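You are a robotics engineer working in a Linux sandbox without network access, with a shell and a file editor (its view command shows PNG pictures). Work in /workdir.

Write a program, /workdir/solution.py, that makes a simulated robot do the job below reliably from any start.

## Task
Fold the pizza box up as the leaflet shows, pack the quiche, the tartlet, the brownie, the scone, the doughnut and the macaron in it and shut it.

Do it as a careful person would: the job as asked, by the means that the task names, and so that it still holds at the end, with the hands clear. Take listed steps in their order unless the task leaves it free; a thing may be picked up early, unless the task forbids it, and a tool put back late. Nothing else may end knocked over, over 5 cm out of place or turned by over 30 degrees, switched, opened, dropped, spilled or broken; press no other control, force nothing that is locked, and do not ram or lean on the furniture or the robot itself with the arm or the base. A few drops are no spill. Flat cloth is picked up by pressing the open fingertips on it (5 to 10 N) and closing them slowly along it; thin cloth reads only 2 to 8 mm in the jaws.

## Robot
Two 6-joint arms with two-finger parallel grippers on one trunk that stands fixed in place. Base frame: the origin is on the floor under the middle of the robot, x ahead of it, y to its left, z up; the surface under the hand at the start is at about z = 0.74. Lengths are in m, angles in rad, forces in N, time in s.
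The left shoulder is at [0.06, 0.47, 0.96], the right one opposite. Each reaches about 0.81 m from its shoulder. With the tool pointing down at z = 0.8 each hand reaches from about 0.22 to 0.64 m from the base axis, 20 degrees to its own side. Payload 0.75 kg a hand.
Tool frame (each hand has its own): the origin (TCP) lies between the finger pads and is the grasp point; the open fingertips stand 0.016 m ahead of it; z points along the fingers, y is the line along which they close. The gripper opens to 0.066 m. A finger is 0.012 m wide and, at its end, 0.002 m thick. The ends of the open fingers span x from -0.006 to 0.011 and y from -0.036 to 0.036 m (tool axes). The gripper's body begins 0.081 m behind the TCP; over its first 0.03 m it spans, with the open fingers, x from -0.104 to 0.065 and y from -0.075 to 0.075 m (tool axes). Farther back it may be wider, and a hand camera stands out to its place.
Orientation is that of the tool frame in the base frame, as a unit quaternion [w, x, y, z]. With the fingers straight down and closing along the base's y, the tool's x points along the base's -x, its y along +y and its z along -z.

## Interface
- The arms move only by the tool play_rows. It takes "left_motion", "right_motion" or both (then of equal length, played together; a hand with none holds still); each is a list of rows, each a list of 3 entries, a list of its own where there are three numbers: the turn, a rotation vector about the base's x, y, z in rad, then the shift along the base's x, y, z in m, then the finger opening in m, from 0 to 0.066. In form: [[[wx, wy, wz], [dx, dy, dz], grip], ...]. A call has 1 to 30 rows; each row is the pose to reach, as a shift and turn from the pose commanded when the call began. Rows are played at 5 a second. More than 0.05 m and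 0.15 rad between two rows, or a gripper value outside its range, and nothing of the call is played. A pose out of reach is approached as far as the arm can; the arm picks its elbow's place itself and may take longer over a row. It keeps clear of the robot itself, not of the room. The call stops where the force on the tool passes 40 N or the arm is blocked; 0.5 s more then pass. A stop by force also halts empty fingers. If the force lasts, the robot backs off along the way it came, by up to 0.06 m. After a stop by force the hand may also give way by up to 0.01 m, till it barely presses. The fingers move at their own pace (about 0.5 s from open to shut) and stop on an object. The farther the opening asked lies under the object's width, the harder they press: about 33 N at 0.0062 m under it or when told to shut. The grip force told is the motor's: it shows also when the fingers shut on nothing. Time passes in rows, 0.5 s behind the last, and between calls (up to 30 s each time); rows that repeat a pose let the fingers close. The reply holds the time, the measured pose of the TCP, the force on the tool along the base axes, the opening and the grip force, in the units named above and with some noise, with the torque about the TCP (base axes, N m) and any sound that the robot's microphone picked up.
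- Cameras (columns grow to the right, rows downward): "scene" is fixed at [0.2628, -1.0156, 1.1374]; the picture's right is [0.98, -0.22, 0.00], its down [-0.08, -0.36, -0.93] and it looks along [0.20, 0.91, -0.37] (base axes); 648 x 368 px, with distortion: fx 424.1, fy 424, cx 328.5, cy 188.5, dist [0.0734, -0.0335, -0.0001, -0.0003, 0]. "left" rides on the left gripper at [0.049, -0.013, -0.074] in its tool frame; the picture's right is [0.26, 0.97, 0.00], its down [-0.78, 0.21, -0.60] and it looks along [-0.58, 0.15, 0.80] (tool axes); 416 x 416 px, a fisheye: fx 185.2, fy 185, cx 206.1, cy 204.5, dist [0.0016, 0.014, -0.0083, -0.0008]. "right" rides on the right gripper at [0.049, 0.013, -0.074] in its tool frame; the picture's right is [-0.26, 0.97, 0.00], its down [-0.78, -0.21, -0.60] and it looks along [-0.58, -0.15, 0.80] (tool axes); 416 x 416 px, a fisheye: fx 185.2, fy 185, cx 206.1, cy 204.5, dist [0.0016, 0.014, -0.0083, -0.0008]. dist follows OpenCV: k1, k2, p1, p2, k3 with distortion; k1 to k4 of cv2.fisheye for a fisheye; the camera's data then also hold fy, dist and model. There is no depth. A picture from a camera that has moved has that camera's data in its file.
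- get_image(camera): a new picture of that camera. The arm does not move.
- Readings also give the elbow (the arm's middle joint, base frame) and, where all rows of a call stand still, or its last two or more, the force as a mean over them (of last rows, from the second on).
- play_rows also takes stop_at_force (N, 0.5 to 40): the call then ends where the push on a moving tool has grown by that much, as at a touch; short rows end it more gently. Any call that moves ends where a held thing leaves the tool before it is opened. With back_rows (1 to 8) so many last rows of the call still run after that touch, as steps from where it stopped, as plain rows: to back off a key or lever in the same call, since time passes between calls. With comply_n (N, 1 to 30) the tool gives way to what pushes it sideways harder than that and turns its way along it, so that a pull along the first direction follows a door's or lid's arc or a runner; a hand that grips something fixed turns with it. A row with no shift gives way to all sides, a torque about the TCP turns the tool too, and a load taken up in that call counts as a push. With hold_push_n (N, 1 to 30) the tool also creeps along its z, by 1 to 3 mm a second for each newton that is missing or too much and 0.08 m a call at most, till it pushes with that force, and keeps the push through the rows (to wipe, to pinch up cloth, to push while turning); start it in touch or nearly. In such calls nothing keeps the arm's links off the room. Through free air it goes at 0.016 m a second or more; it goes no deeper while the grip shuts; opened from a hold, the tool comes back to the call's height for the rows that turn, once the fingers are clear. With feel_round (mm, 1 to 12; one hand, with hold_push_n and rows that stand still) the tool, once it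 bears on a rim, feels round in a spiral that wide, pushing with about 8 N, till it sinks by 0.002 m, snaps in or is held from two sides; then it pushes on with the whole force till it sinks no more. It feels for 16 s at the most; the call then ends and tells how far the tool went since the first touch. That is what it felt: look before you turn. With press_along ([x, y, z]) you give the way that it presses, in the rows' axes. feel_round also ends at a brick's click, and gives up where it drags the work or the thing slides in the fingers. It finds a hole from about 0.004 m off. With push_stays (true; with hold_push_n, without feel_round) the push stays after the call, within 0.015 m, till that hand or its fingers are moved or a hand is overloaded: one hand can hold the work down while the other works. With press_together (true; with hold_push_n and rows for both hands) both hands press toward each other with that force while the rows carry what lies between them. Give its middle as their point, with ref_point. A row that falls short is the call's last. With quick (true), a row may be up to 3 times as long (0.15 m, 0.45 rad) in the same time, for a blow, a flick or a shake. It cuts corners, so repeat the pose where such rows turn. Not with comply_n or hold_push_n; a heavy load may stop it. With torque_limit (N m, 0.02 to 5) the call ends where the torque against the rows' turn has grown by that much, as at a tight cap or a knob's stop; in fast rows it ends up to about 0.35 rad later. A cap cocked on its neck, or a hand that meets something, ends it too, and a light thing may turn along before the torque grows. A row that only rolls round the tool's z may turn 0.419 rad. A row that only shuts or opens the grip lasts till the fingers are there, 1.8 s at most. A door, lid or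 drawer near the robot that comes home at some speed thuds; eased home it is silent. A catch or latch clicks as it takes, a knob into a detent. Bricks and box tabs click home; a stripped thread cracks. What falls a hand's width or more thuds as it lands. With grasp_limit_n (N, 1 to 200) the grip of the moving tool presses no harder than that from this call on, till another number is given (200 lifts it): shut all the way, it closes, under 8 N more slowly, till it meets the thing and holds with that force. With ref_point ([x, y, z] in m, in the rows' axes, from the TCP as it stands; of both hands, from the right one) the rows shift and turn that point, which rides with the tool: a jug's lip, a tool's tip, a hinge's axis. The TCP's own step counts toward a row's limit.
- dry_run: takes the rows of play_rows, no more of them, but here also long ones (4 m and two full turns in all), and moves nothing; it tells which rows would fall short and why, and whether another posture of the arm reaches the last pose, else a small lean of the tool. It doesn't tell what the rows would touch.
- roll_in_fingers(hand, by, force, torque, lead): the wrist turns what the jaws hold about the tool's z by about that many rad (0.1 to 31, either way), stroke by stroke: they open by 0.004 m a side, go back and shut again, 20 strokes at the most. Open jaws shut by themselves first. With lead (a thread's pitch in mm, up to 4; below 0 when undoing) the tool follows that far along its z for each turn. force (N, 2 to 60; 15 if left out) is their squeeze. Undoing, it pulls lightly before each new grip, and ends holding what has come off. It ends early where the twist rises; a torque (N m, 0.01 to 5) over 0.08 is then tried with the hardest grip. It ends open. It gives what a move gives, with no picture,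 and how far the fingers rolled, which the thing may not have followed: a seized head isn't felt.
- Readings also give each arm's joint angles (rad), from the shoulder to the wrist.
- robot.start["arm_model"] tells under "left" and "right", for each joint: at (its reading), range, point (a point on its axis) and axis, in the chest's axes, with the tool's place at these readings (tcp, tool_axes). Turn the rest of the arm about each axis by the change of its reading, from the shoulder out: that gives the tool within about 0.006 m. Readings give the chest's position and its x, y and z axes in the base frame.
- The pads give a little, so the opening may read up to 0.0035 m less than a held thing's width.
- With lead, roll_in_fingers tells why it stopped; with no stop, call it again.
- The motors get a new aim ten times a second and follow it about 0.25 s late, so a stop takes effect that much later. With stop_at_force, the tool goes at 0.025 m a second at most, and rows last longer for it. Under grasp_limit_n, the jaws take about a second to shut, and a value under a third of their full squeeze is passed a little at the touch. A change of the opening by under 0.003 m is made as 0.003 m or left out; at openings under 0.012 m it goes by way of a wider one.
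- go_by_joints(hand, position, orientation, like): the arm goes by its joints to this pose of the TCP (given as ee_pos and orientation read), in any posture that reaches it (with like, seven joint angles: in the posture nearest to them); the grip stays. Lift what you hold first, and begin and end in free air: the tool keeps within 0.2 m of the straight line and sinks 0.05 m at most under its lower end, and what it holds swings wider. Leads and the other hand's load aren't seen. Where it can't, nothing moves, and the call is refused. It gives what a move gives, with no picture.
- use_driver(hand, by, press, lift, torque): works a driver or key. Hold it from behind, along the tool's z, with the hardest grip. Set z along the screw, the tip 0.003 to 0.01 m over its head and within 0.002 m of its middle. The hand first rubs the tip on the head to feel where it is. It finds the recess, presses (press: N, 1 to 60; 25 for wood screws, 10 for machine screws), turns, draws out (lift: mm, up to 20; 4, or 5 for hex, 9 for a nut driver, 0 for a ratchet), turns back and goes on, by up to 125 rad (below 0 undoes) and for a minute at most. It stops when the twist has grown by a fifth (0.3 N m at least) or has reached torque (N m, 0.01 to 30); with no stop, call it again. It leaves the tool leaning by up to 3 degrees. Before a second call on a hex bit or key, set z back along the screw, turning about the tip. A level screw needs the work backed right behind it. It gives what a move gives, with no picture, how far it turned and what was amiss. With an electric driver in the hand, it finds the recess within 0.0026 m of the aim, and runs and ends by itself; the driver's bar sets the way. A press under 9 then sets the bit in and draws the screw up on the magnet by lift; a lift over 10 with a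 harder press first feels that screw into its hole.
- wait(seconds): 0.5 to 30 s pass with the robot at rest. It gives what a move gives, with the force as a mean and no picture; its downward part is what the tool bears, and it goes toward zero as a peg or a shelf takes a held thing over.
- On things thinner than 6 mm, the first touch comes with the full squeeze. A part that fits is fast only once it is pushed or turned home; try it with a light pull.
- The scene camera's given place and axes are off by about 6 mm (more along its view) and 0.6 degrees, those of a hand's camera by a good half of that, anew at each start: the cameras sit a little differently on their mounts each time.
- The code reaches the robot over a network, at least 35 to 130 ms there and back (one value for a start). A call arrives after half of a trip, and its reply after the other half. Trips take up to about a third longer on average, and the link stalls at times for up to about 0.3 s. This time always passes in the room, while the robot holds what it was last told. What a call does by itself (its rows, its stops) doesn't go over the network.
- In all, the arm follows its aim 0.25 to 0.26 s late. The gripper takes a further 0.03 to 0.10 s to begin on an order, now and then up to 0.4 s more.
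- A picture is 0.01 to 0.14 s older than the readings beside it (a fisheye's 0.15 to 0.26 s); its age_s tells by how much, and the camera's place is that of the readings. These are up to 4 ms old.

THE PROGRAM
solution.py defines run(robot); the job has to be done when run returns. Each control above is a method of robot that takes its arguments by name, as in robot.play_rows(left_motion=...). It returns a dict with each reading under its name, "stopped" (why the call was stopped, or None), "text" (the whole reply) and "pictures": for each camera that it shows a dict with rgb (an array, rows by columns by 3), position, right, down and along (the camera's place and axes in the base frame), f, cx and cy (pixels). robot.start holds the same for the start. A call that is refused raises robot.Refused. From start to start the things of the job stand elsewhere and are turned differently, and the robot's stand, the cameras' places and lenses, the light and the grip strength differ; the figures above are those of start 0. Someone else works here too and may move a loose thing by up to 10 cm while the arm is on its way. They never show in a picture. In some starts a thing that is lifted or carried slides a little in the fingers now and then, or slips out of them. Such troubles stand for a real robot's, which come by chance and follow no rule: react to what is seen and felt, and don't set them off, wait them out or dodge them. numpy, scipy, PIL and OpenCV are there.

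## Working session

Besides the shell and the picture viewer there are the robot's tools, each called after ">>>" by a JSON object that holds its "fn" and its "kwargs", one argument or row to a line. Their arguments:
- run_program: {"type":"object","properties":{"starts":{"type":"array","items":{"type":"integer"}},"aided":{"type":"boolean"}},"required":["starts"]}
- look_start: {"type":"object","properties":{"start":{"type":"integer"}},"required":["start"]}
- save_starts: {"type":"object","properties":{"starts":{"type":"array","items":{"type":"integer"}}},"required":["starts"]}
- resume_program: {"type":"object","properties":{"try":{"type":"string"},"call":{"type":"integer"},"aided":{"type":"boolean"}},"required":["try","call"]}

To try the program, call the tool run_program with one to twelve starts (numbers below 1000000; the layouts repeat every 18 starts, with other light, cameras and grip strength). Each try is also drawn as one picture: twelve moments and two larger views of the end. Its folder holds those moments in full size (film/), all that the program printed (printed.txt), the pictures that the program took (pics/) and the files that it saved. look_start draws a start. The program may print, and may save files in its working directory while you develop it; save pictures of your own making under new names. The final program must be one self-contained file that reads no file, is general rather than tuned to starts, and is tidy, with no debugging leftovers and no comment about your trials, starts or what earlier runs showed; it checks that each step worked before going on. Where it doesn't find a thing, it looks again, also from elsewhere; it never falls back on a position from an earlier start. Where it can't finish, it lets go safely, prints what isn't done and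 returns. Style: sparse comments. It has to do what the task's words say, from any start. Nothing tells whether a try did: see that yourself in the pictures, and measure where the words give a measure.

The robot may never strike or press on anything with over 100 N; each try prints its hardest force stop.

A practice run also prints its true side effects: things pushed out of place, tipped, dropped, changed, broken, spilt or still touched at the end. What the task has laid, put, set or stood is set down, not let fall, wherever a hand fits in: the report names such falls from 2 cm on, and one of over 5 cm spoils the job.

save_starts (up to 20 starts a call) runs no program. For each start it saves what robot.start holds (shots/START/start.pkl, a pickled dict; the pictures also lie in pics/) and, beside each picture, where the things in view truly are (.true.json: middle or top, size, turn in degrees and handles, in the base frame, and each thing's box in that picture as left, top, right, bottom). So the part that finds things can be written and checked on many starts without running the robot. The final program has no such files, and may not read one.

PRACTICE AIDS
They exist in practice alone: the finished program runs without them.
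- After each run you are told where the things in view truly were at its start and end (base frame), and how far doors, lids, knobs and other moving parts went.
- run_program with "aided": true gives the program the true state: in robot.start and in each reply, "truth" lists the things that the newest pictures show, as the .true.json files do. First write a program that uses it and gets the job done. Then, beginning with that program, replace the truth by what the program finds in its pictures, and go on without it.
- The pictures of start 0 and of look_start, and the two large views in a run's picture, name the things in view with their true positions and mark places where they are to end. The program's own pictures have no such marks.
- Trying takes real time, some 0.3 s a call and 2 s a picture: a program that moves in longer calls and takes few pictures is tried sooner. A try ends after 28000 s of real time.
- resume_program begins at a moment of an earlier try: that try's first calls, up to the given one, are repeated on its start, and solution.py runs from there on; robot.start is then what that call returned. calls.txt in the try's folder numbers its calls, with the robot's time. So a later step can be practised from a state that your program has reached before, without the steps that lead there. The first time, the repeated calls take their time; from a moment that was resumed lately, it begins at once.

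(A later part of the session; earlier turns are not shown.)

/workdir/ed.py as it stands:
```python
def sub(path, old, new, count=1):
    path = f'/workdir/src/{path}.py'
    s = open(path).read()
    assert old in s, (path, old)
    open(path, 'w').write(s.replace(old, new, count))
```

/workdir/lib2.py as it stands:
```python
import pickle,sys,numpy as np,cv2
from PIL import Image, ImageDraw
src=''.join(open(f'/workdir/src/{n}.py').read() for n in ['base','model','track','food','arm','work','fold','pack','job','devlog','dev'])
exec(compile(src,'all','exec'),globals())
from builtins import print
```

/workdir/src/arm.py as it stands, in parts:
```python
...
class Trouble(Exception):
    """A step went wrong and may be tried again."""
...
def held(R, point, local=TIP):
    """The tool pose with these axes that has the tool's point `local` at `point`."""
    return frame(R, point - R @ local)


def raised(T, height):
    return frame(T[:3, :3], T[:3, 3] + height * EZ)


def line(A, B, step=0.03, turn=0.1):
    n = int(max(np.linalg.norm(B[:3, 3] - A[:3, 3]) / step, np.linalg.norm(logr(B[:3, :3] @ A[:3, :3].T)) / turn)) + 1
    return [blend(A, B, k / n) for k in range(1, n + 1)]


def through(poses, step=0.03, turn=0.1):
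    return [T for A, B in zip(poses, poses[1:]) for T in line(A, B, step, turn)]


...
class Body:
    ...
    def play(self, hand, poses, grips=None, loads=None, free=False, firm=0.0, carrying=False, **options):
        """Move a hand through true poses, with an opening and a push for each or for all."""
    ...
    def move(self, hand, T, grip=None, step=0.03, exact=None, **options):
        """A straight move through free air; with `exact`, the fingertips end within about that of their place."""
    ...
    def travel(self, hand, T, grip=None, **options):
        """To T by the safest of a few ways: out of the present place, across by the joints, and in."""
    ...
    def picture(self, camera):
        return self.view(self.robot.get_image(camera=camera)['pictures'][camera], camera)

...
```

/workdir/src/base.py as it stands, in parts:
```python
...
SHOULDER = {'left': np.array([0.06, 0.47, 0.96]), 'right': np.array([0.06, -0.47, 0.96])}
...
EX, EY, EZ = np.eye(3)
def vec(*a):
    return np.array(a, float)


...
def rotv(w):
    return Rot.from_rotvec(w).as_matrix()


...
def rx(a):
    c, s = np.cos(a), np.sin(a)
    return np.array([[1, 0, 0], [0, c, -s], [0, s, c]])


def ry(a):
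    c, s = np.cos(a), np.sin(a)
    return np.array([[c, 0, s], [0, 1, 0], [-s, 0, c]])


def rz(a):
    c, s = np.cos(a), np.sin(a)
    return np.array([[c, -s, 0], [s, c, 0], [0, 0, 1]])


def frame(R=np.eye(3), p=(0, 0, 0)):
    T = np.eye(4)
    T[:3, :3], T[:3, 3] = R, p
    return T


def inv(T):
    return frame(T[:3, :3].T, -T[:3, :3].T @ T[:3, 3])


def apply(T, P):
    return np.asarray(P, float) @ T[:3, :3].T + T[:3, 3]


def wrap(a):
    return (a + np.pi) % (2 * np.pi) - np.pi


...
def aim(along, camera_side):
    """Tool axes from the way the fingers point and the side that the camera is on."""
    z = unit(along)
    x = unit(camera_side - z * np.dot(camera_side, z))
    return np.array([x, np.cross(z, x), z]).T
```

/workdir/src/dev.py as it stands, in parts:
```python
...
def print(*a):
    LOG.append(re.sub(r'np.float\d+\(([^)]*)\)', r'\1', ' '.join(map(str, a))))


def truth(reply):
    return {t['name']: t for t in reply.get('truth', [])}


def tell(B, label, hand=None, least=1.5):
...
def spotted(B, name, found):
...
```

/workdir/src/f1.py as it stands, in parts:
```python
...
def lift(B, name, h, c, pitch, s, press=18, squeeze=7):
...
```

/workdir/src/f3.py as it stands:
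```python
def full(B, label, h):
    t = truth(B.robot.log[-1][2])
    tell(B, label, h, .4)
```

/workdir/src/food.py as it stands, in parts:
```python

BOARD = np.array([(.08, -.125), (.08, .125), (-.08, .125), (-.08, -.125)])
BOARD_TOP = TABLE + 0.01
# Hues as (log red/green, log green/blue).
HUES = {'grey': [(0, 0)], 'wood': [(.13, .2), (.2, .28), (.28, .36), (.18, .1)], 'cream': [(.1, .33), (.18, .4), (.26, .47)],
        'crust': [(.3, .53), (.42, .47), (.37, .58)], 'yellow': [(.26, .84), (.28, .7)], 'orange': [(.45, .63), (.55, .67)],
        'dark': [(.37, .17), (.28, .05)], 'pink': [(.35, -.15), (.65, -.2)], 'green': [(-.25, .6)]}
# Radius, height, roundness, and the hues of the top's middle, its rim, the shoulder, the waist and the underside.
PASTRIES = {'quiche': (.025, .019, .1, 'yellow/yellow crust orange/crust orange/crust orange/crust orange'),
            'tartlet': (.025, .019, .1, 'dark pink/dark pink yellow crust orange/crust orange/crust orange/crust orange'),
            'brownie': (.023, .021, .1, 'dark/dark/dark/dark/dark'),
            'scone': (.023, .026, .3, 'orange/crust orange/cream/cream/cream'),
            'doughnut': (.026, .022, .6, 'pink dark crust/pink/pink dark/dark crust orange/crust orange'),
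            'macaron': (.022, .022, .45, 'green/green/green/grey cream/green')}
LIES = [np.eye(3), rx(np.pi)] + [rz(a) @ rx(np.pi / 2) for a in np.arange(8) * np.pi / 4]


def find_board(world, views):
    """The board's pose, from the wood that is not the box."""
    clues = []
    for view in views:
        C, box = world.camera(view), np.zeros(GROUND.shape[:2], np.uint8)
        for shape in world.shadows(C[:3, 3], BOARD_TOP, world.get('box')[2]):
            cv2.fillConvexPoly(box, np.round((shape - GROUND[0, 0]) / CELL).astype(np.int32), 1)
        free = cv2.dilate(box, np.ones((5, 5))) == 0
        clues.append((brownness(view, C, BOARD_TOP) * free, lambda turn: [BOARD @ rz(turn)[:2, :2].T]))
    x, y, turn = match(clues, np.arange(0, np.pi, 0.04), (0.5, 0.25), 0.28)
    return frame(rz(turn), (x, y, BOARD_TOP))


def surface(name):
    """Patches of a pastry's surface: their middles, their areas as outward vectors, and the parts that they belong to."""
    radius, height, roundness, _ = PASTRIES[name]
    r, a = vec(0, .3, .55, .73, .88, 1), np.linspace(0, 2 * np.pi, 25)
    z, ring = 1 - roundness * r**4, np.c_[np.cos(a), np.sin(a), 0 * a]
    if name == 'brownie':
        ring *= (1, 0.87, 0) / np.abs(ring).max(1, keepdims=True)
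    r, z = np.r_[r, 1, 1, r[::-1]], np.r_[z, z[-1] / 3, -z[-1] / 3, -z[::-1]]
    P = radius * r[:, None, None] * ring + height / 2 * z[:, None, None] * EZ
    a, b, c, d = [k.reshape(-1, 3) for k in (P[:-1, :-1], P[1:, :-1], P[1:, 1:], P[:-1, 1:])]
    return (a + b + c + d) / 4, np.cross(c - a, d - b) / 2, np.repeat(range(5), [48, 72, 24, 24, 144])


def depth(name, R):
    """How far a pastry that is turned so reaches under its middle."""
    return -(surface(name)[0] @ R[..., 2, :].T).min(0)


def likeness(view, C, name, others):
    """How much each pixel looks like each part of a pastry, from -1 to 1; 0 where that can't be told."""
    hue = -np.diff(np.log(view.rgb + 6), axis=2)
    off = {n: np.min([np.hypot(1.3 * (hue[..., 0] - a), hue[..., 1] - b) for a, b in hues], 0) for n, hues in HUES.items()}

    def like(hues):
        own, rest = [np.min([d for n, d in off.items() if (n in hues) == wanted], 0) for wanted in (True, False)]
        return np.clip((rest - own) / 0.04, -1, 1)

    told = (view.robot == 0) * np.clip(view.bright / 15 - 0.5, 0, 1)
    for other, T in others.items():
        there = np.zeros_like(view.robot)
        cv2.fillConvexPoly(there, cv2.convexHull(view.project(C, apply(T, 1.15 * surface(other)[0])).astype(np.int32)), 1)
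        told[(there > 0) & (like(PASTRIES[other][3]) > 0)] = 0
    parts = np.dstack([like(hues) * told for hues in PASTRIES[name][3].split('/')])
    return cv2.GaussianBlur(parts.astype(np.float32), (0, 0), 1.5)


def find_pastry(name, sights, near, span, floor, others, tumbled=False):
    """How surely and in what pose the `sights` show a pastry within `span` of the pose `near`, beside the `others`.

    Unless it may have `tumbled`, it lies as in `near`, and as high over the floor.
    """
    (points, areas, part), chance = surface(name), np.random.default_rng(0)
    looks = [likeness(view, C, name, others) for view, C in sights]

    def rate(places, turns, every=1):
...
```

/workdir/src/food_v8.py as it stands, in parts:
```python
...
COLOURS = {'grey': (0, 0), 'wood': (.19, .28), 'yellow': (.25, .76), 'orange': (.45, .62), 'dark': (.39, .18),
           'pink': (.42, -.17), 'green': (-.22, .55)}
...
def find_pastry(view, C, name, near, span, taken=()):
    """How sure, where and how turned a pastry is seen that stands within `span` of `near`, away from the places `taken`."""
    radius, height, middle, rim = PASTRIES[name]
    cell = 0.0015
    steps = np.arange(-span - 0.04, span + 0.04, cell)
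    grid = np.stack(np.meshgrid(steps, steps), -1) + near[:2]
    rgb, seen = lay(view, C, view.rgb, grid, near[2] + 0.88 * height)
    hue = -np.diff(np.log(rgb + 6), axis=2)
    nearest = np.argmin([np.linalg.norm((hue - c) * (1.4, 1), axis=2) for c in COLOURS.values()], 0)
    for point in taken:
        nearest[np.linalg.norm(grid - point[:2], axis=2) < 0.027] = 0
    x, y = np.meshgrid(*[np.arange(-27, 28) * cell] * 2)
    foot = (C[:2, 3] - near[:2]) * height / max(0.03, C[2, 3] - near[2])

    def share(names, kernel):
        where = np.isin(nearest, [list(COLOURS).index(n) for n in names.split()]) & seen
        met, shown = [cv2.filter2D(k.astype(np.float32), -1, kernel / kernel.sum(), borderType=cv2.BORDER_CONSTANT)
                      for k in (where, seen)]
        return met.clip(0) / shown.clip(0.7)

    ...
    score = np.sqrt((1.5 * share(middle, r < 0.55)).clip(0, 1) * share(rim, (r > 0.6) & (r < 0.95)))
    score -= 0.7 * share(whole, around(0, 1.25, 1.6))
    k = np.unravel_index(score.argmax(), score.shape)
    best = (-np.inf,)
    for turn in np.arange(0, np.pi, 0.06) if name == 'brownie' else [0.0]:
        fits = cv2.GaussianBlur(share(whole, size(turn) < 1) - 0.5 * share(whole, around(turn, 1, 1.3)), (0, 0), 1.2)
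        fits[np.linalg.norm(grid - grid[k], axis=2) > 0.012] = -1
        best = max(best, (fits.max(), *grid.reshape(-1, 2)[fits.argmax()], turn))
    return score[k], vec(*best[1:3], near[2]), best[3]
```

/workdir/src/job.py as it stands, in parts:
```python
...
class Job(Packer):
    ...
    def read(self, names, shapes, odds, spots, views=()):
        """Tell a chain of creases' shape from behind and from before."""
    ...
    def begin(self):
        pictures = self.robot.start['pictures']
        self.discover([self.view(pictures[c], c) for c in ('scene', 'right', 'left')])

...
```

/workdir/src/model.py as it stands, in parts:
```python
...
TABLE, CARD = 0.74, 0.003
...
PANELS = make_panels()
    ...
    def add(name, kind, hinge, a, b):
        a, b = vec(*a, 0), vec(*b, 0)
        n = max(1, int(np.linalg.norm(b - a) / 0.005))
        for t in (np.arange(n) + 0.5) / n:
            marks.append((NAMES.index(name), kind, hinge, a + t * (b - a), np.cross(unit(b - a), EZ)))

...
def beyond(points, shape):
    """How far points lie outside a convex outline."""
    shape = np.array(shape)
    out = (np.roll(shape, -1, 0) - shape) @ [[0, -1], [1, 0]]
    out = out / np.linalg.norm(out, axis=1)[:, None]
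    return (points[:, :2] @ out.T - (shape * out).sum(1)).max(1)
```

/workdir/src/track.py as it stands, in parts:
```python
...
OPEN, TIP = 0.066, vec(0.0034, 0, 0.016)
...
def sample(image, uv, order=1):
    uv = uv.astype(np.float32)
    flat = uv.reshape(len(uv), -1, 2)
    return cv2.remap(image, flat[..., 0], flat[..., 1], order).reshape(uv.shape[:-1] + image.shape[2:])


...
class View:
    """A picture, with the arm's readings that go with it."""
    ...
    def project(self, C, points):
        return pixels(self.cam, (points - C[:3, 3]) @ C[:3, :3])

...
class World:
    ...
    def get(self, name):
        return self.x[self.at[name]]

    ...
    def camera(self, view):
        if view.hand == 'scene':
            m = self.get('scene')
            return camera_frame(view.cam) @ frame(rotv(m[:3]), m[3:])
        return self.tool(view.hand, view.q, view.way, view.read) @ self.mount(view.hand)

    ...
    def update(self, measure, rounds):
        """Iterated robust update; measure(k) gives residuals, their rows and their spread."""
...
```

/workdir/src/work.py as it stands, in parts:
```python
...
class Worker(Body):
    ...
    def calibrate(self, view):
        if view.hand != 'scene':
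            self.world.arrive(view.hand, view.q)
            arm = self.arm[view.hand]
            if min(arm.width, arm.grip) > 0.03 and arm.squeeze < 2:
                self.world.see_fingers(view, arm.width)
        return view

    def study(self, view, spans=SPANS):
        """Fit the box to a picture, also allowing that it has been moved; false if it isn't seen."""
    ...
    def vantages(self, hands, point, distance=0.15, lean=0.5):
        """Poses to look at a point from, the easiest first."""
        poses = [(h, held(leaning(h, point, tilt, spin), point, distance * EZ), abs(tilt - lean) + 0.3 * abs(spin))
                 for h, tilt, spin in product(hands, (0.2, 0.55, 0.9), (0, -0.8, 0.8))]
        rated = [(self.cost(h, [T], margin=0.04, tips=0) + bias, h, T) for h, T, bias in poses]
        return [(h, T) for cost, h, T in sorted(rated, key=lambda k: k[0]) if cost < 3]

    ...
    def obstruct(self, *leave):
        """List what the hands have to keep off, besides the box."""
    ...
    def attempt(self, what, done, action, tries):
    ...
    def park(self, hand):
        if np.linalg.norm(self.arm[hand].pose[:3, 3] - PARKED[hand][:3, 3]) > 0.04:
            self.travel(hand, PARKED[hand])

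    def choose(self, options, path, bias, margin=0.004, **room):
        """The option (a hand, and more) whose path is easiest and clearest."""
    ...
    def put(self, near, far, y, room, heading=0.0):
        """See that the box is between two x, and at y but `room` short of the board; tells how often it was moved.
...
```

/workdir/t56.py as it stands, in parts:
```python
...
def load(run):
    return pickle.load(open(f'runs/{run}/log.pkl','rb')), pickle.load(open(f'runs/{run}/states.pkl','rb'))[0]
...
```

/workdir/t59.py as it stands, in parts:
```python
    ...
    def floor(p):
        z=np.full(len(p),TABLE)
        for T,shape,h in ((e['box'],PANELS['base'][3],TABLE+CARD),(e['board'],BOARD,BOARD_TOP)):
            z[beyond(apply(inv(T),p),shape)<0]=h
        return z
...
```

View /workdir/v/a.png

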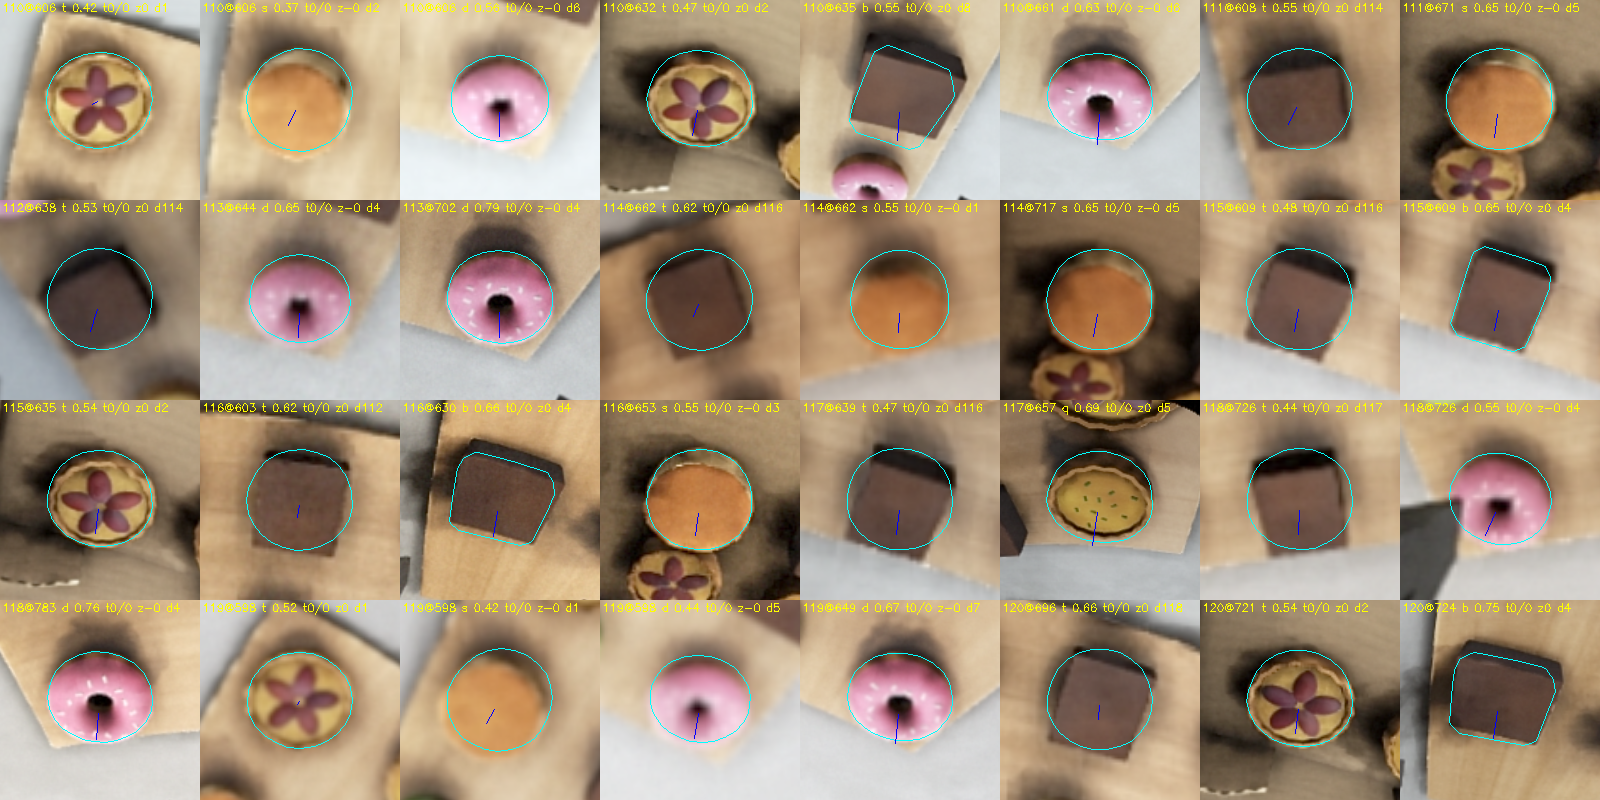

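```bash
cd /workdir && python3 - <<'EOF'
s=open('src/food_v8.py').read()
board=s[s.index('def find_board'):s.index('def find_pastry')]
old=s[s.index('def find_pastry'):]
old=old.replace("""    radius, height, middle, rim = PASTRIES[name]
    cell = 0.0015""","""    (radius, height, _), (middle, rim, *_), cell = PASTRIES[name], LOOKS[name].split('/'), 0.0015""")
old=old.replace("""    hue = -np.diff(np.log(rgb + 6), axis=2)
    nearest = np.argmin([np.linalg.norm((hue - c) * (1.4, 1), axis=2) for c in COLOURS.values()], 0)
""","""    nearest = hue_gaps(rgb).argmin(0)
""")
old=old.replace("np.isin(nearest, [list(COLOURS).index(n) for n in names.split()]) & seen","among(names)[nearest] & seen")
old=old.replace("vec(*best[1:3], near[2]), best[3]","vec(*best[1:3], near[2]), rz(best[3])")
old=old.replace("How sure, where and how turned a pastry is seen that stands within","How sure, where and how turned an upright pastry is seen within")
open('src/food.py','w').write('''

BOARD = np.array([(.08, -.125), (.08, .125), (-.08, .125), (-.08, -.125)])
BOARD_TOP = TABLE + 0.01
# Hues as (log red/green, log green/blue).
HUES = {'grey': [(0, 0)], 'wood': [(.13, .2), (.2, .28), (.27, .35), (.16, .1)], 'cream': [(.1, .33), (.18, .4), (.26, .46)],
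        'crust': [(.31, .55), (.42, .47), (.45, .62)], 'yellow': [(.25, .76)], 'dark': [(.39, .18), (.28, .05)],
        'pink': [(.42, -.17)], 'green': [(-.22, .55)]}
# Radius, height and roundness.
PASTRIES = {'quiche': (.025, .019, .1), 'tartlet': (.025, .019, .1), 'brownie': (.023, .021, .1),
            'scone': (.023, .026, .3), 'doughnut': (.026, .022, .6), 'macaron': (.022, .022, .45)}
# The hues of the top's middle, its rim, the shoulder, the waist and the underside.
LOOKS = {'quiche': 'yellow/yellow crust/crust/crust/crust', 'tartlet': 'dark pink/yellow crust/crust/crust/crust',
         'brownie': 'dark/dark/dark/dark/dark', 'scone': 'crust/crust yellow/cream/cream/cream',
         'doughnut': 'pink dark/pink/pink dark/dark crust/crust', 'macaron': 'green/green/green/grey cream/green'}
LIES = [np.eye(3), rx(np.pi)] + [rz(a) @ rx(np.pi / 2) for a in np.arange(8) * np.pi / 4]
RING = np.array([rz(a) @ EX for a in np.linspace(0, 2 * np.pi, 25)])


'''+board+'''def hue_gaps(rgb):
    """How far each pixel is from each of the hues."""
    red, green = -np.diff(np.log(rgb + 6)).transpose(2, 0, 1)
    return np.array([np.min([np.hypot(1.4 * (red - a), green - b) for a, b in shades], 0) for shades in HUES.values()])


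def among(names):
    return np.array([hue in names for hue in HUES])


'''+old+'''

def surface(name):
    """Patches of a pastry's surface: their middles, their areas as outward vectors, and the parts that they belong to."""
    radius, height, roundness = PASTRIES[name]
    ring = RING * (1, 0.87, 0) / np.abs(RING).max(1, keepdims=True) if name == 'brownie' else RING
    r = vec(0, .3, .55, .73, .88, 1)
    z = 1 - roundness * r**4
    r, z = np.r_[r, 1, 1, r[::-1]], np.r_[z, z[-1] / 3, -z[-1] / 3, -z[::-1]]
    P = radius * r[:, None, None] * ring + height / 2 * z[:, None, None] * EZ
    a, b, c, d = [k.reshape(-1, 3) for k in (P[:-1, :-1], P[1:, :-1], P[1:, 1:], P[:-1, 1:])]
    return (a + b + c + d) / 4, np.cross(c - a, d - b) / 2, np.repeat(range(5), [48, 72, 24, 24, 144])


def rise(name, R):
    """How much higher a pastry's middle is when it is turned so than when it lies flat."""
    return -(surface(name)[0] @ R[..., 2, :].T).min(0) - PASTRIES[name][1] / 2


def likeness(view, C, name, others):
    """How much each pixel looks like each part of a pastry, from -1 to 1; 0 where that can't be told."""
    gaps, told = hue_gaps(view.rgb), (view.robot == 0) * np.clip(view.bright / 15 - 0.5, 0, 1)
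    for other, (point, R) in others.items():
        outline = view.project(C, apply(frame(R, point + PASTRIES[other][1] / 2 * EZ), 1.15 * surface(other)[0]))
        there = cv2.fillConvexPoly(np.zeros_like(view.robot), cv2.convexHull(outline.astype(np.int32)), 1)
        told[(there > 0) & among(LOOKS[other])[gaps.argmin(0)]] = 0
    parts = [np.clip((gaps[~own].min(0) - gaps[own].min(0)) / 0.04, -1, 1) * told for own in map(among, LOOKS[name].split('/'))]
    return cv2.GaussianBlur(np.dstack(parts).astype(np.float32), (0, 0), 1.5)


def fit_pastry(name, sights, near, span, floor, others, lie=None):
    """How sure, where and how turned a pastry is seen in the `sights` that lies anyhow within `span` of `near`.

    If its `lie` is given, it keeps that lean and its height.
    """
    (points, areas, part), (radius, height, _), chance = surface(name), PASTRIES[name], np.random.default_rng(0)
    looks, free = [likeness(view, C, name, others) for view, C in sights], lie is None

    def rate(places, turns, every=1):
        """For places (x, y, gap to the floor) and turns: the score, the share that fits, and the point."""
        level = floor(places)
        feet = np.c_[places[:, :2], level + np.abs(places[:, 2]) + rise(name, turns) if free else places[:, 2]]
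        P, A = [k[::every] @ turns.transpose(0, 2, 1) for k in (points, every * areas)]
        P, halo = [k + (feet + height / 2 * EZ)[:, None] for k in (P, 0.042 * RING[2::2])]
        met = whole = 0
        for (view, C), look in zip(sights, looks):
            fits, beside = [sample(look, view.project(C, k.reshape(-1, 3)).reshape(len(k), -1, 2)) for k in (P, halo)]
            to, reach = C[:3, 3] - P, C[:3, 3] - np.c_[places[:, :2], level + 0.02]
            shown = (A * to).sum(2).clip(0) / np.linalg.norm(to, axis=2)**3 * (reach**2).sum(1, keepdims=True)
            fits = fits[:, range(P.shape[1]), part[::every]] - beside.max(2).clip(0).mean(1, keepdims=True)**2
            met, whole = met + (shown * fits).sum(1), whole + shown.sum(1)
        up, aside = turns[:, 2, 2], np.hypot(*turns[:, 2, :2].T)
        odd = 6 * np.abs(places[:, 2]) + 0.03 * (1 - up) + 0.1 * np.abs(up * aside)
        return met / (len(sights) * np.pi * radius**2) - odd, met / whole, feet

    lies, steps = LIES if free else [lie], np.arange(-span, span + 0.004, 0.008)
    grid = np.array(list(product(near[0] + steps, near[1] + steps, [0 if free else near[2]])))
    rough, found = [rate(grid, R[None], 5)[0] for R in lies], []
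    for k in np.argsort([-scores.max() for scores in rough])[:6]:
        place, R = grid[rough[k].argmax()], lies[k]
        for spread in np.geomspace(1, 0.1, 10):
            places = place + spread * chance.normal(0, (0.007, 0.007, 0.005 * free), (150, 3))
            turns = rotv(spread * chance.normal(0, (0.35 * free, 0.35 * free, 0.1 + 0.4 * free), (150, 3))) @ R
            best = np.argsort(-rate(places, turns)[0])[:12]
            place, R = places[best].mean(0), Rot.from_matrix(turns[best]).mean().as_matrix()
        either_way = name in ('brownie', 'macaron') and R[2, 2] < 0
        found.append([k[0] for k in rate(place[None], R[None])] + [R @ rx(np.pi * either_way)])
    return max(found, key=lambda k: k[0])[1:]
''')
EOF
cat > t60.py <<'EOF'
# the upright finder with the new hues against the logged results
exec(open('/workdir/lib2.py').read())
import glob,collections
S=collections.defaultdict(list); F=collections.defaultdict(list)
for f in sorted(glob.glob('v/food/127*.pkl')):
    for e in pickle.load(open(f,'rb')):
        v=View(e['cam'],'left'); v.robot=e['robot']
        for name,(sc,p) in e['seen'].items():
            if sc<0.7: continue
            taken=[vec(*o['centre'])+(-.004,.008,0) for n,o in e['truth'].items() if n!=name and len(e['seen'])<3]
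            near=p
            for span in (0.12 if len(e['seen'])>2 else 0,0):
                s,near,R=find_pastry(v,e['C'],name,near,span,taken)
            S[name].append((sc,s,np.linalg.norm(near-p)*1e3))
            if len(e['seen'])>2: F[name].append(find_pastry(v,e['C'],name,p,0.12,[p])[0])
for n,x in S.items():
    x=np.array(x); print(f'{n:9s} old min/med {x[:,0].min():.2f} {np.median(x[:,0]):.2f} new {np.sort(x[:,1])[:3].round(2)} {np.median(x[:,1]):.2f} shift med/max {np.median(x[:,2]):.1f} {x[:,2].max():.1f} false max {max(F[n]):.2f}')
EOF
python3 t60.py
```

```text
quiche    old min/med 0.97 1.00 new [0.96 0.97 0.98] 1.00 shift med/max 0.9 3.2 false max 0.26
tartlet   old min/med 0.84 0.89 new [0.76 0.82 0.83] 0.89 shift med/max 1.1 2.2 false max 0.17
brownie   old min/med 0.85 0.96 new [0.84 0.87 0.88] 0.97 shift med/max 1.1 5.6 false max 0.53
scone     old min/med 0.89 0.99 new [0.93 0.93 0.93] 0.99 shift med/max 1.1 5.5 false max 0.86
doughnut  old min/med 0.88 0.97 new [0.71 0.78 0.81] 0.93 shift med/max 1.1 5.5 false max 0.24
macaron   old min/med 1.00 1.00 new [0.94 0.97 0.98] 1.00 shift med/max 1.1 4.1 false max 0.41
```

```bash
cd /workdir && cat > t60.py <<'EOF'
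# the upright finder with the new hues against the logged results
exec(open('/workdir/lib2.py').read())
import glob,collections
D=[]
for f in sorted(glob.glob('v/food/127*.pkl')):
    for e in pickle.load(open(f,'rb')):
        v=View(e['cam'],'left'); v.robot=e['robot']; D.append((e,v))
def test(label):
  S=collections.defaultdict(list); F=collections.defaultdict(list)
  for e,v in D:
        for name,(sc,p) in e['seen'].items():
            if sc<0.7: continue
            taken=[vec(*o['centre'])+(-.004,.008,0) for n,o in e['truth'].items() if n!=name and len(e['seen'])<3]
            near=p
            for span in (0.12 if len(e['seen'])>2 else 0,0):
                s,near,R=find_pastry(v,e['C'],name,near,span,taken)
            S[name].append((sc,s,np.linalg.norm(near-p)*1e3))
            if len(e['seen'])>2: F[name].append(find_pastry(v,e['C'],name,p,0.12,[p])[0])
  print(label)
  for n,x in S.items():
    x=np.array(x); print(f'  {n:9s} {np.sort(x[:,1])[:3].round(2)} {np.median(x[:,1]):.2f} shift med/max {np.median(x[:,2]):.1f} {x[:,2].max():.1f} false max {max(F[n]):.2f}')
new=dict(HUES)
HUES={'grey': [(0, 0)], 'wood': [(.19, .28)], 'yellow': [(.25, .76)], 'crust': [(.45, .62)], 'dark': [(.39, .18)],'pink': [(.42, -.17)], 'green': [(-.22, .55)]}
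test('old')
HUES=new|{'pink':[(.45,-.17),(.25,-.1)],'dark':[(.39,.18),(.3,.08)],'yellow':[(.25,.8),(.24,.68)],'crust':[(.33,.55),(.42,.47),(.45,.62)]}
test('v2')
EOF
python3 t60.py
```

```text
old
  quiche    [0.97 0.98 0.98] 1.00 shift med/max 0.7 3.2 false max 0.51
  tartlet   [0.81 0.85 0.86] 0.89 shift med/max 0.9 1.1 false max 0.22
  brownie   [0.83 0.87 0.87] 0.96 shift med/max 0.7 5.5 false max 0.47
  scone     [0.93 0.93 0.94] 0.99 shift med/max 1.1 5.5 false max 0.72
  doughnut  [0.78 0.85 0.86] 0.97 shift med/max 0.9 5.5 false max 0.26
  macaron   [0.94 0.98 0.99] 1.00 shift med/max 1.1 4.1 false max 0.51
v2
  quiche    [0.96 0.97 0.97] 0.99 shift med/max 1.1 3.2 false max 0.35
  tartlet   [0.76 0.83 0.83] 0.88 shift med/max 1.1 2.2 false max 0.17
  brownie   [0.83 0.86 0.88] 0.97 shift med/max 1.1 5.6 false max 0.36
  scone     [0.93 0.93 0.93] 0.99 shift med/max 1.1 5.5 false max 0.82
  doughnut  [0.78 0.82 0.86] 0.99 shift med/max 1.1 5.5 false max 0.27
  macaron   [0.94 0.97 0.98] 1.00 shift med/max 1.1 4.1 false max 0.41
```

```bash
cd /workdir && python3 - <<'EOF'
import sys; sys.path.insert(0,'/workdir')
from ed import sub
sub('food',"""        'crust': [(.31, .55), (.42, .47), (.45, .62)], 'yellow': [(.25, .76)], 'dark': [(.39, .18), (.28, .05)],
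        'pink': [(.42, -.17)], 'green': [(-.22, .55)]}""","""        'crust': [(.33, .55), (.42, .47), (.45, .62)], 'yellow': [(.25, .8), (.24, .68)], 'dark': [(.39, .18), (.3, .08)],
        'pink': [(.45, -.17), (.25, -.1)], 'green': [(-.22, .55)]}""")
sub('work',"""        self.food.update({name: (apply(self.world.box, point), 0.0) for name, point in self.placed.items()})
        ring = np.array([(np.cos(a), np.sin(a)) for a in np.arange(8) * np.pi / 4])
""","""        self.food.update({name: (apply(self.world.box, point), np.eye(3)) for name, point in self.placed.items()})
""")
sub('work',"""        self.fixtures += [(frame(p=p + k * PASTRIES[n][1] * EZ), ring * 0.027)
                          for n, (p, _) in self.food.items() if n not in leave for k in (0.3, 1)]""",
"""        self.fixtures += [(frame(R, p + PASTRIES[n][1] * (EZ / 2 + k * R[:, 2])), 0.027 * RING[:-1:3, :2])
                          for n, (p, R) in self.food.items() if n not in leave for k in (-0.2, 0.5)]""")
sub('work',"""        self.unsure, self.food, self.placed = {}, {}, {}
        self.board, self.slack, self.held, self.unsettled = None, 1.0, None, None""","""        self.unsure, self.food, self.placed, self.fallen = {}, {}, {}, set()
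        self.board, self.slack, self.held = None, 1.0, None""")
sub('base',"from contextlib import suppress","from contextlib import contextmanager, suppress")
sub('job',"partial(self.pack, name), 5)","partial(self.pack, name), 10)")
sub('devlog',"    vars(B).setdefault('unsettled', None)\n","    vars(B).setdefault('fallen', set())\n    B.food = {n: (p, R if np.ndim(R) else rz(R)) for n, (p, R) in B.food.items()}\n")
sub('dev',"""        if name == 'brownie':
            s += ' turn e%.0f' % (np.degrees(wrap(4 * (found[2] - np.radians(t['yaw'])))) / 4)
""","""    if found[2][2, 2] < 0.9999:
        s += ' FIT z%.0f tilt%.0f to%.0f' % (found[1][2] * 1e3 + PASTRIES[name][1] * 500, np.degrees(np.arccos(found[2][2, 2])), np.degrees(np.arctan2(found[2][1, 2], found[2][0, 2])))
""")
EOF
cat > src/pack.py <<'EOF'


PACKING = 0.357, 0.372, -0.055, 0.12
PLACES = {name: vec(u, v) for name, (v, u) in zip(PASTRIES, product((-0.058, -0.005, 0.049), (0.036, -0.036)))}
CARRY = TABLE + 0.073
TILTS, STEEP = np.arange(0, 0.76, 0.075), 0.79


def grasp(point, heading, tilt):
    """The tool round a pastry that stands at `point`, with its fingers pointing down and toward `heading`."""
    out = rz(heading) @ EX
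    R = aim(out * np.sin(tilt) - EZ * np.cos(tilt), -out)
    return held(R, point + 0.0115 * EZ, vec(0.003, 0, 0.011))


def carried(T, point):
    return raised(T, CARRY - point[2])


def bearing(point):
    return np.arctan2(*(point - SHOULDER['left'])[1::-1])


class Packer(Worker):
    """Finding the pastries and setting them in the box with the left hand."""

    def floor(self, points):
        heights = np.full(len(points), TABLE)
        for T, shape, z in ((self.board, BOARD, BOARD_TOP), (self.world.box, PANELS['base'][3], TABLE + CARD)):
            heights[beyond(apply(inv(T), points), shape) < 0] = z
        return heights

    def under(self, point):
        return vec(*point[:2], *self.floor([point]))

    def sight(self, view, name, near, span):
        """Note where a pastry stands, if this picture shows it upright within `span` of `near`."""
        self.food.pop(name, None)
        for span in (span, 0.0):
            score, near, R = find_pastry(view, self.world.camera(view), name, self.under(near), span,
                                         [point for point, _ in self.food.values()])
        spotted(self, name, (score, near, R))  #dev
        if score > 0.7:
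            self.food[name] = near, R
        return name in self.food

    def fit(self, views, name, near, span, lie=None):
        self.food.pop(name, None)
        return fit_pastry(name, [(view, self.world.camera(view)) for view in views], near, span, self.floor, self.food, lie)

    def note(self, name, fitted):
        """Note how a pastry lies, if the fit is good enough."""
        spotted(self, name, fitted)  #dev
        if fitted[0] > 0.25:
            self.food[name] = fitted[1:]
        return name in self.food

    def find_food(self):
        """Look at the board, the box and the table round them, till all pastries are found."""
        board, box, looks = self.board[:3, 3], self.world.box[:3, 3], []
        last = {name: self.food.pop(name)[0] for name in list(self.food) if name not in self.placed}
        names = sorted((name for name in PASTRIES if name not in self.placed), key=lambda name: name not in last)
        self.park('right')
        for point in [board, box, (board + box) / 2] + [board + 0.13 * rz(a) @ EX for a in (0, 1.57, 3.14)]:
            for _, T in self.vantages(['left'], point, 0.21, 0.2)[:1]:
                self.travel('left', T, OPEN)
                view = self.calibrate(self.picture('left'))
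                looks.append((view, point))
                if point is board:
                    self.board = find_board(self.world, [view])
                if point is box:
                    self.study(view)
                names = [name for name in names if not (name in last and self.sight(view, name, last[name], 0.02))]
                names = [name for name in names if not self.sight(view, name, point, 0.12)]
                self.obstruct()
            if not names:
                return
        self.fallen.update(names)
        for name in names:
            self.note(name, max((self.fit([view], name, point, 0.12) for view, point in looks), key=lambda k: k[0]))

    def inspect(self, name):
        """Look down on a pastry from two sides, to see how it lies."""
        def path(hand, heading, tilt):
            return [raised(grasp(point, heading, tilt), 0.075) @ frame(p=(-0.02, y, 0)) for y in (-0.04, 0.04)]

        point, views = self.food[name][0], []
        how = self.choose(product(['left'], [bearing(point)], TILTS), path, lambda hand, heading, tilt: 2 * tilt)
        for T in path(*how):
            self.travel('left', T, OPEN)
            views.append(self.calibrate(self.picture('left')))
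        self.note(name, self.fit(views, name, point, 0.03))

    def in_box(self, name):
        return apply(inv(self.world.box), self.food[name][0])[:2]

    def packed(self, name):
        if name not in self.food:
            self.find_food()
        if name in self.food and name in self.fallen:
            self.inspect(name)
        if name not in self.food:
            raise Trouble('it is not found')
        self.obstruct()
        spot = self.in_box(name)
        if name not in self.fallen and np.linalg.norm(spot - self.place_for(name)) < 0.015 and np.abs(spot).max() < 0.07:
            self.placed[name] = vec(*spot, CARD / 2)
        return name in self.placed

    def place_for(self, name):
        """The pastry's place in the box, or the nearest that is free."""
        places = np.array(list(product(np.linspace(-0.036, 0.036, 13), np.linspace(-0.062, 0.052, 39))))
        costs = np.linalg.norm(places - PLACES[name], axis=1)
        for other in set(self.food) - {name}:
            apart = np.linalg.norm((places - self.in_box(other)) * (0.85, 1), axis=1)
            costs += 20 * (PASTRIES[name][0] + PASTRIES[other][0] + 0.003 - apart).clip(0)
        return places[costs.argmin()]

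    def taking(self, name, hand, heading, tilt):
        point, R = self.food[name]
        x, y, _ = R[:, np.abs(R[2, :2]).argmin()]
        T = grasp(point, heading + wrap(4 * (np.arctan2(y, x) - heading)) / 4 * (name == 'brownie'), tilt)
        return [carried(T, point), raised(T, 0.025), T]

    def choose_grip(self, name, amiss):
        """A grip across a pastry, and its slant: the tool's tilt at which the pastry will be upright, rated by `amiss`."""
        def top(*how):
            x, y, z = self.food[name][1][:, 2] @ self.taking(name, *how)[2][:3, :3]
            return np.arctan2(-x, -z), y

        def bias(hand, heading, tilt):
            slant, askew = top(hand, heading, tilt)
            return 0.3 * abs(heading - out) + 0.5 * max(0, -tilt) + 8 * askew**2 + amiss(slant)

        out = bearing(self.food[name][0])
        options = product(['left'], out + np.arange(-2.1, 2.11, 0.3), np.r_[TILTS, -TILTS[2::2]])
        how = self.choose(options, partial(self.taking, name), bias, tips=0)
        return how, top(*how)[0]

    @contextmanager
    def holding(self, name, how):
        """Grip a pastry and tell the way up with it; it is put back if what follows goes wrong."""
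        self.travel('left', self.taking(name, *how)[0], OPEN)
        for within in (0.025, 0.006):
            (point, R), view = self.food[name], self.calibrate(self.picture('left'))
            fallen = name in self.fallen
            seen = self.note(name, self.fit([view], name, point, 0.008, R)) if fallen else self.sight(view, name, point, 0.0)
            if not seen or np.linalg.norm(self.food[name][0] - point) > within:
                raise Trouble('it has moved')
            above, near, T = self.taking(name, *how)
            self.move('left', near)
        del self.food[name]
        self.fallen.add(name)
        self.move('left', T, step=0.015, exact=0.002)
        self.play('left', [T] * 9, 0.0, grasp_limit_n=3.5)
        tell(self, 'gripped', 'left')  #dev
        try:
            yield line(T, near, 0.012) + line(near, above, 0.025) * fallen
        except Trouble:
            for _ in range(3):
                with suppress(Trouble):
                    if self.arm['left'].grip == 0:
                        self.lower(above, T)
                        self.let_go()
            raise

    def pack(self, name):
        def place():
            return apply(self.world.box, (*self.place_for(name), CARD / 2))

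        def setting(hand, spin, tilt):
            T = grasp(place(), self.world.get('box')[2] - np.pi / 2 + spin, tilt)
            return [carried(T, place()), raised(T, 0.025), raised(T, 0.001)]

        self.put(*PACKING)
        self.park('right')
        self.obstruct(name)
        if self.food[name][1][2, 2] < 0.7:
            return self.right(name)
        to = self.choose(product(['left'], (0, 0.15, 0.3), TILTS), setting,
                         lambda hand, spin, tilt: spin + 0.3 * tilt, width=2 * PASTRIES[name][0] + 0.009, tips=0)
        how, slant = self.choose_grip(name, lambda slant: 8 * (slant - to[2])**2)
        with self.holding(name, how) as lift:
            self.carry(lift + line(lift[-1], setting(*to)[0], 0.025))
            self.look('left')
            above, _, T = setting(*to)
            self.lower(above, raised(T, max(0, rise(name, ry(slant - to[2])))))
            self.let_go()
        self.fallen.remove(name)
        view = self.picture('left')
        self.study(view)
        self.sight(view, name, place(), 0.03) or self.note(name, self.fit([view], name, place(), 0.008, np.eye(3)))

    def right(self, name):
        """Turn a pastry that has fallen over back, on a free spot and by a quarter turn at a time."""
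        def at(hand, spot, heading, tilt, lean, up=0.0):
            return raised(grasp(spot, heading, tilt), rise(name, ry(lean)) + up + 0.001)

        def path(*where):
            swing = [at(*where, k * STEEP, 0) for k in (1, -1) if over]
            return [raised(self.taking(name, *how)[0], 0.015), at(*where, tilt, lean, 0.075), at(*where, tilt, lean)] + swing

        arm, over = self.arm['left'], self.food[name][1][2, 2] < -0.65
        how, slant = self.choose_grip(name, lambda slant: 2 * max(0, abs(wrap(slant - np.pi * over)) - STEEP))
        tilt = np.clip(wrap(slant - np.pi * over), -STEEP, STEEP)
        lean, spots = slant - tilt, [self.under((x, y, 0)) for x in np.arange(0.35, 0.6, 0.04) for y in np.arange(0.07, 0.38, 0.05)]
        spots = [spot for spot in spots if abs(beyond(apply(inv(self.board), [spot]), BOARD)[0]) > 0.03 and
                 all(np.linalg.norm(spot - point) > 0.065 for other, (point, _) in self.food.items() if other != name)]
        options = [('left', spot, bearing(spot) + a) for spot in spots for a in (-2.1, -1.55, -1, 0, 1, 1.55, 2.1)]
        where = self.choose(options, path, lambda hand, spot, heading: 3 * abs(spot[0] - 0.43), width=0.058, tips=1)
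        start, above, T, *_ = path(*where)
        with self.holding(name, how) as lift:
            self.carry(lift + line(start, above, 0.025))
            self.lower(above, T)
        for lean, upright in ((np.pi, np.pi / 2), (np.pi / 2, 0)) if over else ():
            self.play('left', [arm.goal] * 3, arm.width + 0.007)
            self.play('left', [at(*where, t, lean) for t in np.linspace(tilt, STEEP, 16)], free=True)
            self.move('left', at(*where, STEEP, lean, -0.001), exact=0.002)
            self.play('left', [arm.goal] * 7, 0.0, grasp_limit_n=3.5)
            tilt = -STEEP
            self.carry([at(*where, t, np.pi / 2, 0.007) for t in (STEEP, *np.linspace(STEEP, tilt, 17))])
            self.move('left', at(*where, tilt, upright), step=0.006, exact=0.002)
        self.let_go()
        self.food[name] = where[1], np.eye(3)

    def carry(self, poses):
        if self.arm['left'].width > 0.03:
            self.play('left', poses, free=True, carrying=True)
        if self.arm['left'].width <= 0.03:
            raise Trouble('it has slipped from the fingers')

    def lower(self, above, T):
        here = self.arm['left'].goal
        self.carry(through([here, raised(here, above[2, 3] - here[2, 3]), above], 0.02))
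        self.carry(line(above, T, 0.012) + [T])
        tell(self, 'set', 'left')  #dev

    def let_go(self):
        arm = self.arm['left']
        self.play('left', [arm.goal] * 4 + line(arm.goal, raised(arm.goal, 0.09), 0.015), arm.width + 0.009, free=True)
EOF
grep -n "above" src/pack_v8.py; cat ed.py
```

```text
109:            above, _, T = taking(*how)
110:            self.move('left', above)
117:            self.carry(line(T, above, 0.012) + line(above, setting(*to)[0], 0.025))
125:                        self.set_down(above, T)
137:    def set_down(self, above, T):
139:        self.carry(through([arm.goal, raised(arm.goal, above[2, 3] - arm.goal[2, 3]), above], 0.02))
140:        self.carry(line(above, T, 0.012) + [T])
142:        self.play('left', [T] * 4 + line(T, raised(above, 0.02), 0.015), min(OPEN, arm.width + 0.009), free=True)
def sub(path, old, new, count=1):
    path = f'/workdir/src/{path}.py'
    s = open(path).read()
    assert old in s, (path, old)
    open(path, 'w').write(s.replace(old, new, count))
```

```bash
cd /workdir && python3 - <<'EOF'
import sys; sys.path.insert(0,'/workdir')
from ed import sub
sub('pack',"""            above, near, T = self.taking(name, *how)
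            self.move('left', near)""","""            above, _, T = self.taking(name, *how)
            self.move('left', above)""")
sub('pack',"yield line(T, near, 0.012) + line(near, above, 0.025) * fallen","yield line(T, above, 0.012)")
EOF
cat > src/x14.py <<'EOF'


def lies(B, name):
    B.picture('left')
    t = truth(B.robot.log[-1][2]).get(name)
    return t and (np.round(np.array(t['centre']) * 1e3), 'tilt', t['tilt'], 'box', np.round(apply(inv(B.world.box), np.array(t['centre'])) * 1e3))


class Dropper(Job):
    def pack(self, name):
        self.now = name
        if name in FLIP and name not in self.drops:
            self.drops[name] = 9 * (not DROPS)
            self.put(*PACKING)
            self.obstruct(name)
            self.food[name] = self.food[name][0], self.food[name][1] @ rx(np.pi)
            keep, self.righting = self.sight, True
            self.right(name)
            del self.food[name]
            print('FLIPPED', name, lies(self, name))
            return
        self.righting = self.food[name][1][2, 2] < 0.7
        super().pack(name)
        if self.righting:
            print('RIGHTED', name, lies(self, name))

    def carry(self, poses):
        arm = self.arm['left']
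        far = np.linalg.norm(poses[-1][:2, 3] - poses[0][:2, 3]) > 0.12
        if far and not self.righting and self.now and self.drops.get(self.now, 0) < DROPS and arm.width > 0.03:
            name, self.now = self.now, None
            self.drops[name] = self.drops.get(name, 0) + 1
            # drop where it meets something
            def near(T):
                p = apply(T, TIP)
                v = apply(inv(self.world.box), p)[1]
                return min([abs(v - 0.092)] + [abs(np.linalg.norm((p - q)[:2]) - 0.02) for q, _ in self.food.values()])
            ks = [k for k in range(5, len(poses) - 1) if near(poses[k + 1]) < 0.016] or range(3, len(poses))
            k = self.rng.choice(ks)
            self.play('left', poses[:k + 2], [0] * k + [arm.width + 0.012] * len(poses[k:k + 2]), free=True)
            self.play('left', [arm.goal] * 8, 0.0)
            print('DROP', name, f'{k}/{len(poses)}', lies(self, name))
            raise Trouble('it has slipped from the fingers')
        super().carry(poses)


def job(robot):
    B = begin(robot, Dropper)
    B.drops, B.rng = {}, np.random.default_rng()
    for what, done, action, tries in B.steps():
        if what.startswith('packing'):
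            print('RESULT', what, B.attempt(what, done, action, 8))
    B.park('right')
    B.travel('left', B.vantages(['left'], B.world.box[:3, 3], 0.21, 0.2)[0][1], OPEN)
    B.picture('left')
    for name in PASTRIES:
        t = truth(B.robot.log[-1][2]).get(name)
        print('END', name, t and (np.round(apply(inv(B.world.box), np.array(t['centre'])) * 1e3), t['tilt']))


FLIP, DROPS = ('quiche', 'scone', 'doughnut'), 0
EOF
cat > fl.sh <<'EOF'
#!/bin/bash
grep -v "look l\|look r\|== \| set:\|gripped" /workdir/runs/$1*/log.txt | awk '!/ see / || /FIT/ || ($4<0.8 && $4>0.5)' | grep -v "chose.*cost 0\.[0-9]* " | sed 's/array//g; s/[][]//g' | cut -c1-${W:-120}
EOF
chmod +x fl.sh; ./mk.py x14 127_start117@638
```

```text
/workdir/runs/127_start117 638 ['clock']
```

>>> {"fn": "resume_program", "kwargs": {
  "try": "127_start117",
  "call": 638,
  "aided": true
}}

```text
start 117: the program ran to its end; ended at 1322 s after 228 calls; force stops 0; side effects: none; picture: runs/134_start117/film.png
truly, at the start (base frame, m): pizza box middle [0.45, -0.125, 0.741], turned -176.0 degrees; quiche middle [0.624, 0.323, 0.759], turned 153.0 degrees; pizza box inside top [0.45, -0.126, 0.743], turned -176.0 degrees; tartlet middle [0.551, 0.361, 0.759], turned 153.0 degrees; brownie middle [0.586, 0.25, 0.76], turned 153.0 degrees; scone middle [0.513, 0.288, 0.763], turned 153.0 degrees; doughnut middle [0.548, 0.177, 0.761], turned 153.0 degrees; macaron middle [0.476, 0.215, 0.761], turned 153.0 degrees; pizza box right front ear middle [0.319, -0.006, 0.741], turned to -0.0 degrees (shut 90.0, open 0.0); pizza box right side middle [0.328, -0.133, 0.741], turned to 0.0 degrees (shut 90.0, open 0.0); pizza box front wall middle [0.44, 0.002, 0.741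], turned to -0.0 degrees (shut 90.0, open 0.0); pizza box wall top middle [0.438, 0.03, 0.741], turned to -0.0 degrees (shut 90.0, open 0.0); pizza box inner wall middle [0.436, 0.058, 0.741], turned to 0.0 degrees (shut 90.0, open 0.0); pizza box right back ear middle [0.338, -0.259, 0.741], turned to 0.0 degrees (shut 90.0, open 0.0); pizza box back wall middle [0.459, -0.251, 0.741], turned to -0.0 degrees (shut 90.0, open 0.0); pizza box left front ear middle [0.562, 0.011, 0.741], turned to -0.0 degrees (shut 90.0, open 0.0)
truly, at the end (base frame, m): pizza box middle [0.365, -0.058, 0.741], turned 178.0 degrees; quiche middle [0.4, -0.127, 0.752], turned 119.0 degrees; pizza box inside top [0.365, -0.059, 0.743], turned 178.0 degrees; tartlet middle [0.327, -0.124, 0.752], turned 106.0 degrees; brownie middle [0.403, -0.068, 0.753], turned 89.0 degrees; scone middle [0.328, -0.067, 0.756], turned 127.0 degrees; doughnut middle [0.404, -0.015, 0.754], turned -42.0 degrees; macaron middle [0.327, -0.015, 0.754], turned 92.0 degrees; pizza box wall top middle [0.369, 0.041, 0.792], turned to 89.4 degrees (shut 90.0, open 0.0); pizza box right front ear middle [0.302, 0.043, 0.767], turned to 89.6 degrees (shut 90.0, open 0.0); pizza box inner wall middle [0.369, 0.037, 0.767], turned to 89.8 degrees (shut 90.0, open 0.0); pizza box front wall middle [0.369, 0.044, 0.767], turned to 89.4 degrees (shut 90.0, open 0.0); pizza box right side middle [0.269, -0.054, 0.767], turned to 89.2 degrees (shut 90.0, open 0.0); pizza box right lid wing middle [0.265, -0.296, 0.798], turned to 92.0 degrees (shut 90.0, open 0.0); pizza box lid flap middle [0.353, -0.401, 0.821], turned to 57.8 degrees (shut 90.0, open 0.0); pizza box lid middle [0.356, -0.301, 0.778], turned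 to 0.1 degrees (shut 90.0, open 0.0)
truly, parts that move: pizza box right front ear turns from 90 (shut) to 0 (open) degrees: -0 at the start, -0 to 89.6 on the way, 89.6 at the end; pizza box right side turns from 90 (shut) to 0 (open) degrees: 0 at the start, 0 to 89.2 on the way, 89.2 at the end; pizza box front wall turns from 90 (shut) to 0 (open) degrees: -0 at the start, -0 to 89.4 on the way, 89.4 at the end; pizza box wall top turns from 90 (shut) to 0 (open) degrees: -0 at the start, -0 to 89.4 on the way, 89.4 at the end; pizza box inner wall turns from 90 (shut) to 0 (open) degrees: 0 at the start, 0 to 89.8 on the way, 89.8 at the end; pizza box right back ear turns from 90 (shut) to 0 (open) degrees: 0 at the start, 0 to 88.7 on the way, 88.7 at the end; pizza box back wall turns from 90 (shut) to 0 (open) degrees: -0 at the start, -0 to 14.2 on the way, 14.2 at the end; pizza box left front ear turns from 90 (shut) to 0 (open) degrees: -0 at the start, -0 to -0 on the way, -0 at the end
866 calls, cpu 32
END brownie (array([ 40., -18.,  12.]), 0)
END scone (array([-35., -19.,  15.]), 0)
END doughnut (array([39., 35., 13.]), 0)
END macaron (array([-38.,  33.,  13.]), 0)
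```

```bash
cd /workdir && ./fl.sh 134
```

```text
packing the quiche: it has moved
  chose left 0.15 0.75 cost 1.05 strain 0.68
RESULT packing the quiche True
RESULT packing the tartlet True
RESULT packing the brownie True
FLIPPED scone None
740 see scone 0.83 (428,323,740) FIT z753 tilt179 to97
746 see scone 0.83 (427,321,740) FIT z753 tilt180 to-63
749 see scone 0.80 (428,322,740) FIT z753 tilt180 to-66
751 see scone 0.81 (428,321,740) FIT z753 tilt180 to-71
RIGHTED scone ((435., 306., 753.), 'tilt', 0, 'box', ( 61., 358.,  12.))
780 see scone 0.80 (430,314,740) e(-5,8) z753 tilt0 FIT z753 tilt2 to133
783 see scone 0.72 (430,315,740) e(-5,9) z753 tilt0 FIT z753 tilt2 to127
785 see scone 0.78 (431,316,740) e(-4,10) z753 tilt0 FIT z753 tilt2 to123
RESULT packing the scone True
  stop left in row 4 (left hand): the held thing left the tool; 
packing the doughnut: it has slipped from the fingers
RESULT packing the doughnut True
RESULT packing the macaron True
END quiche (( 38., -77.,  11.), 0)
END tartlet ((-35., -76.,  11.), 0)
END brownie (( 40., -18.,  12.), 0)
END scone ((-35., -19.,  15.), 0)
END doughnut ((39., 35., 13.), 0)
END macaron ((-38.,  33.,  13.), 0)
```

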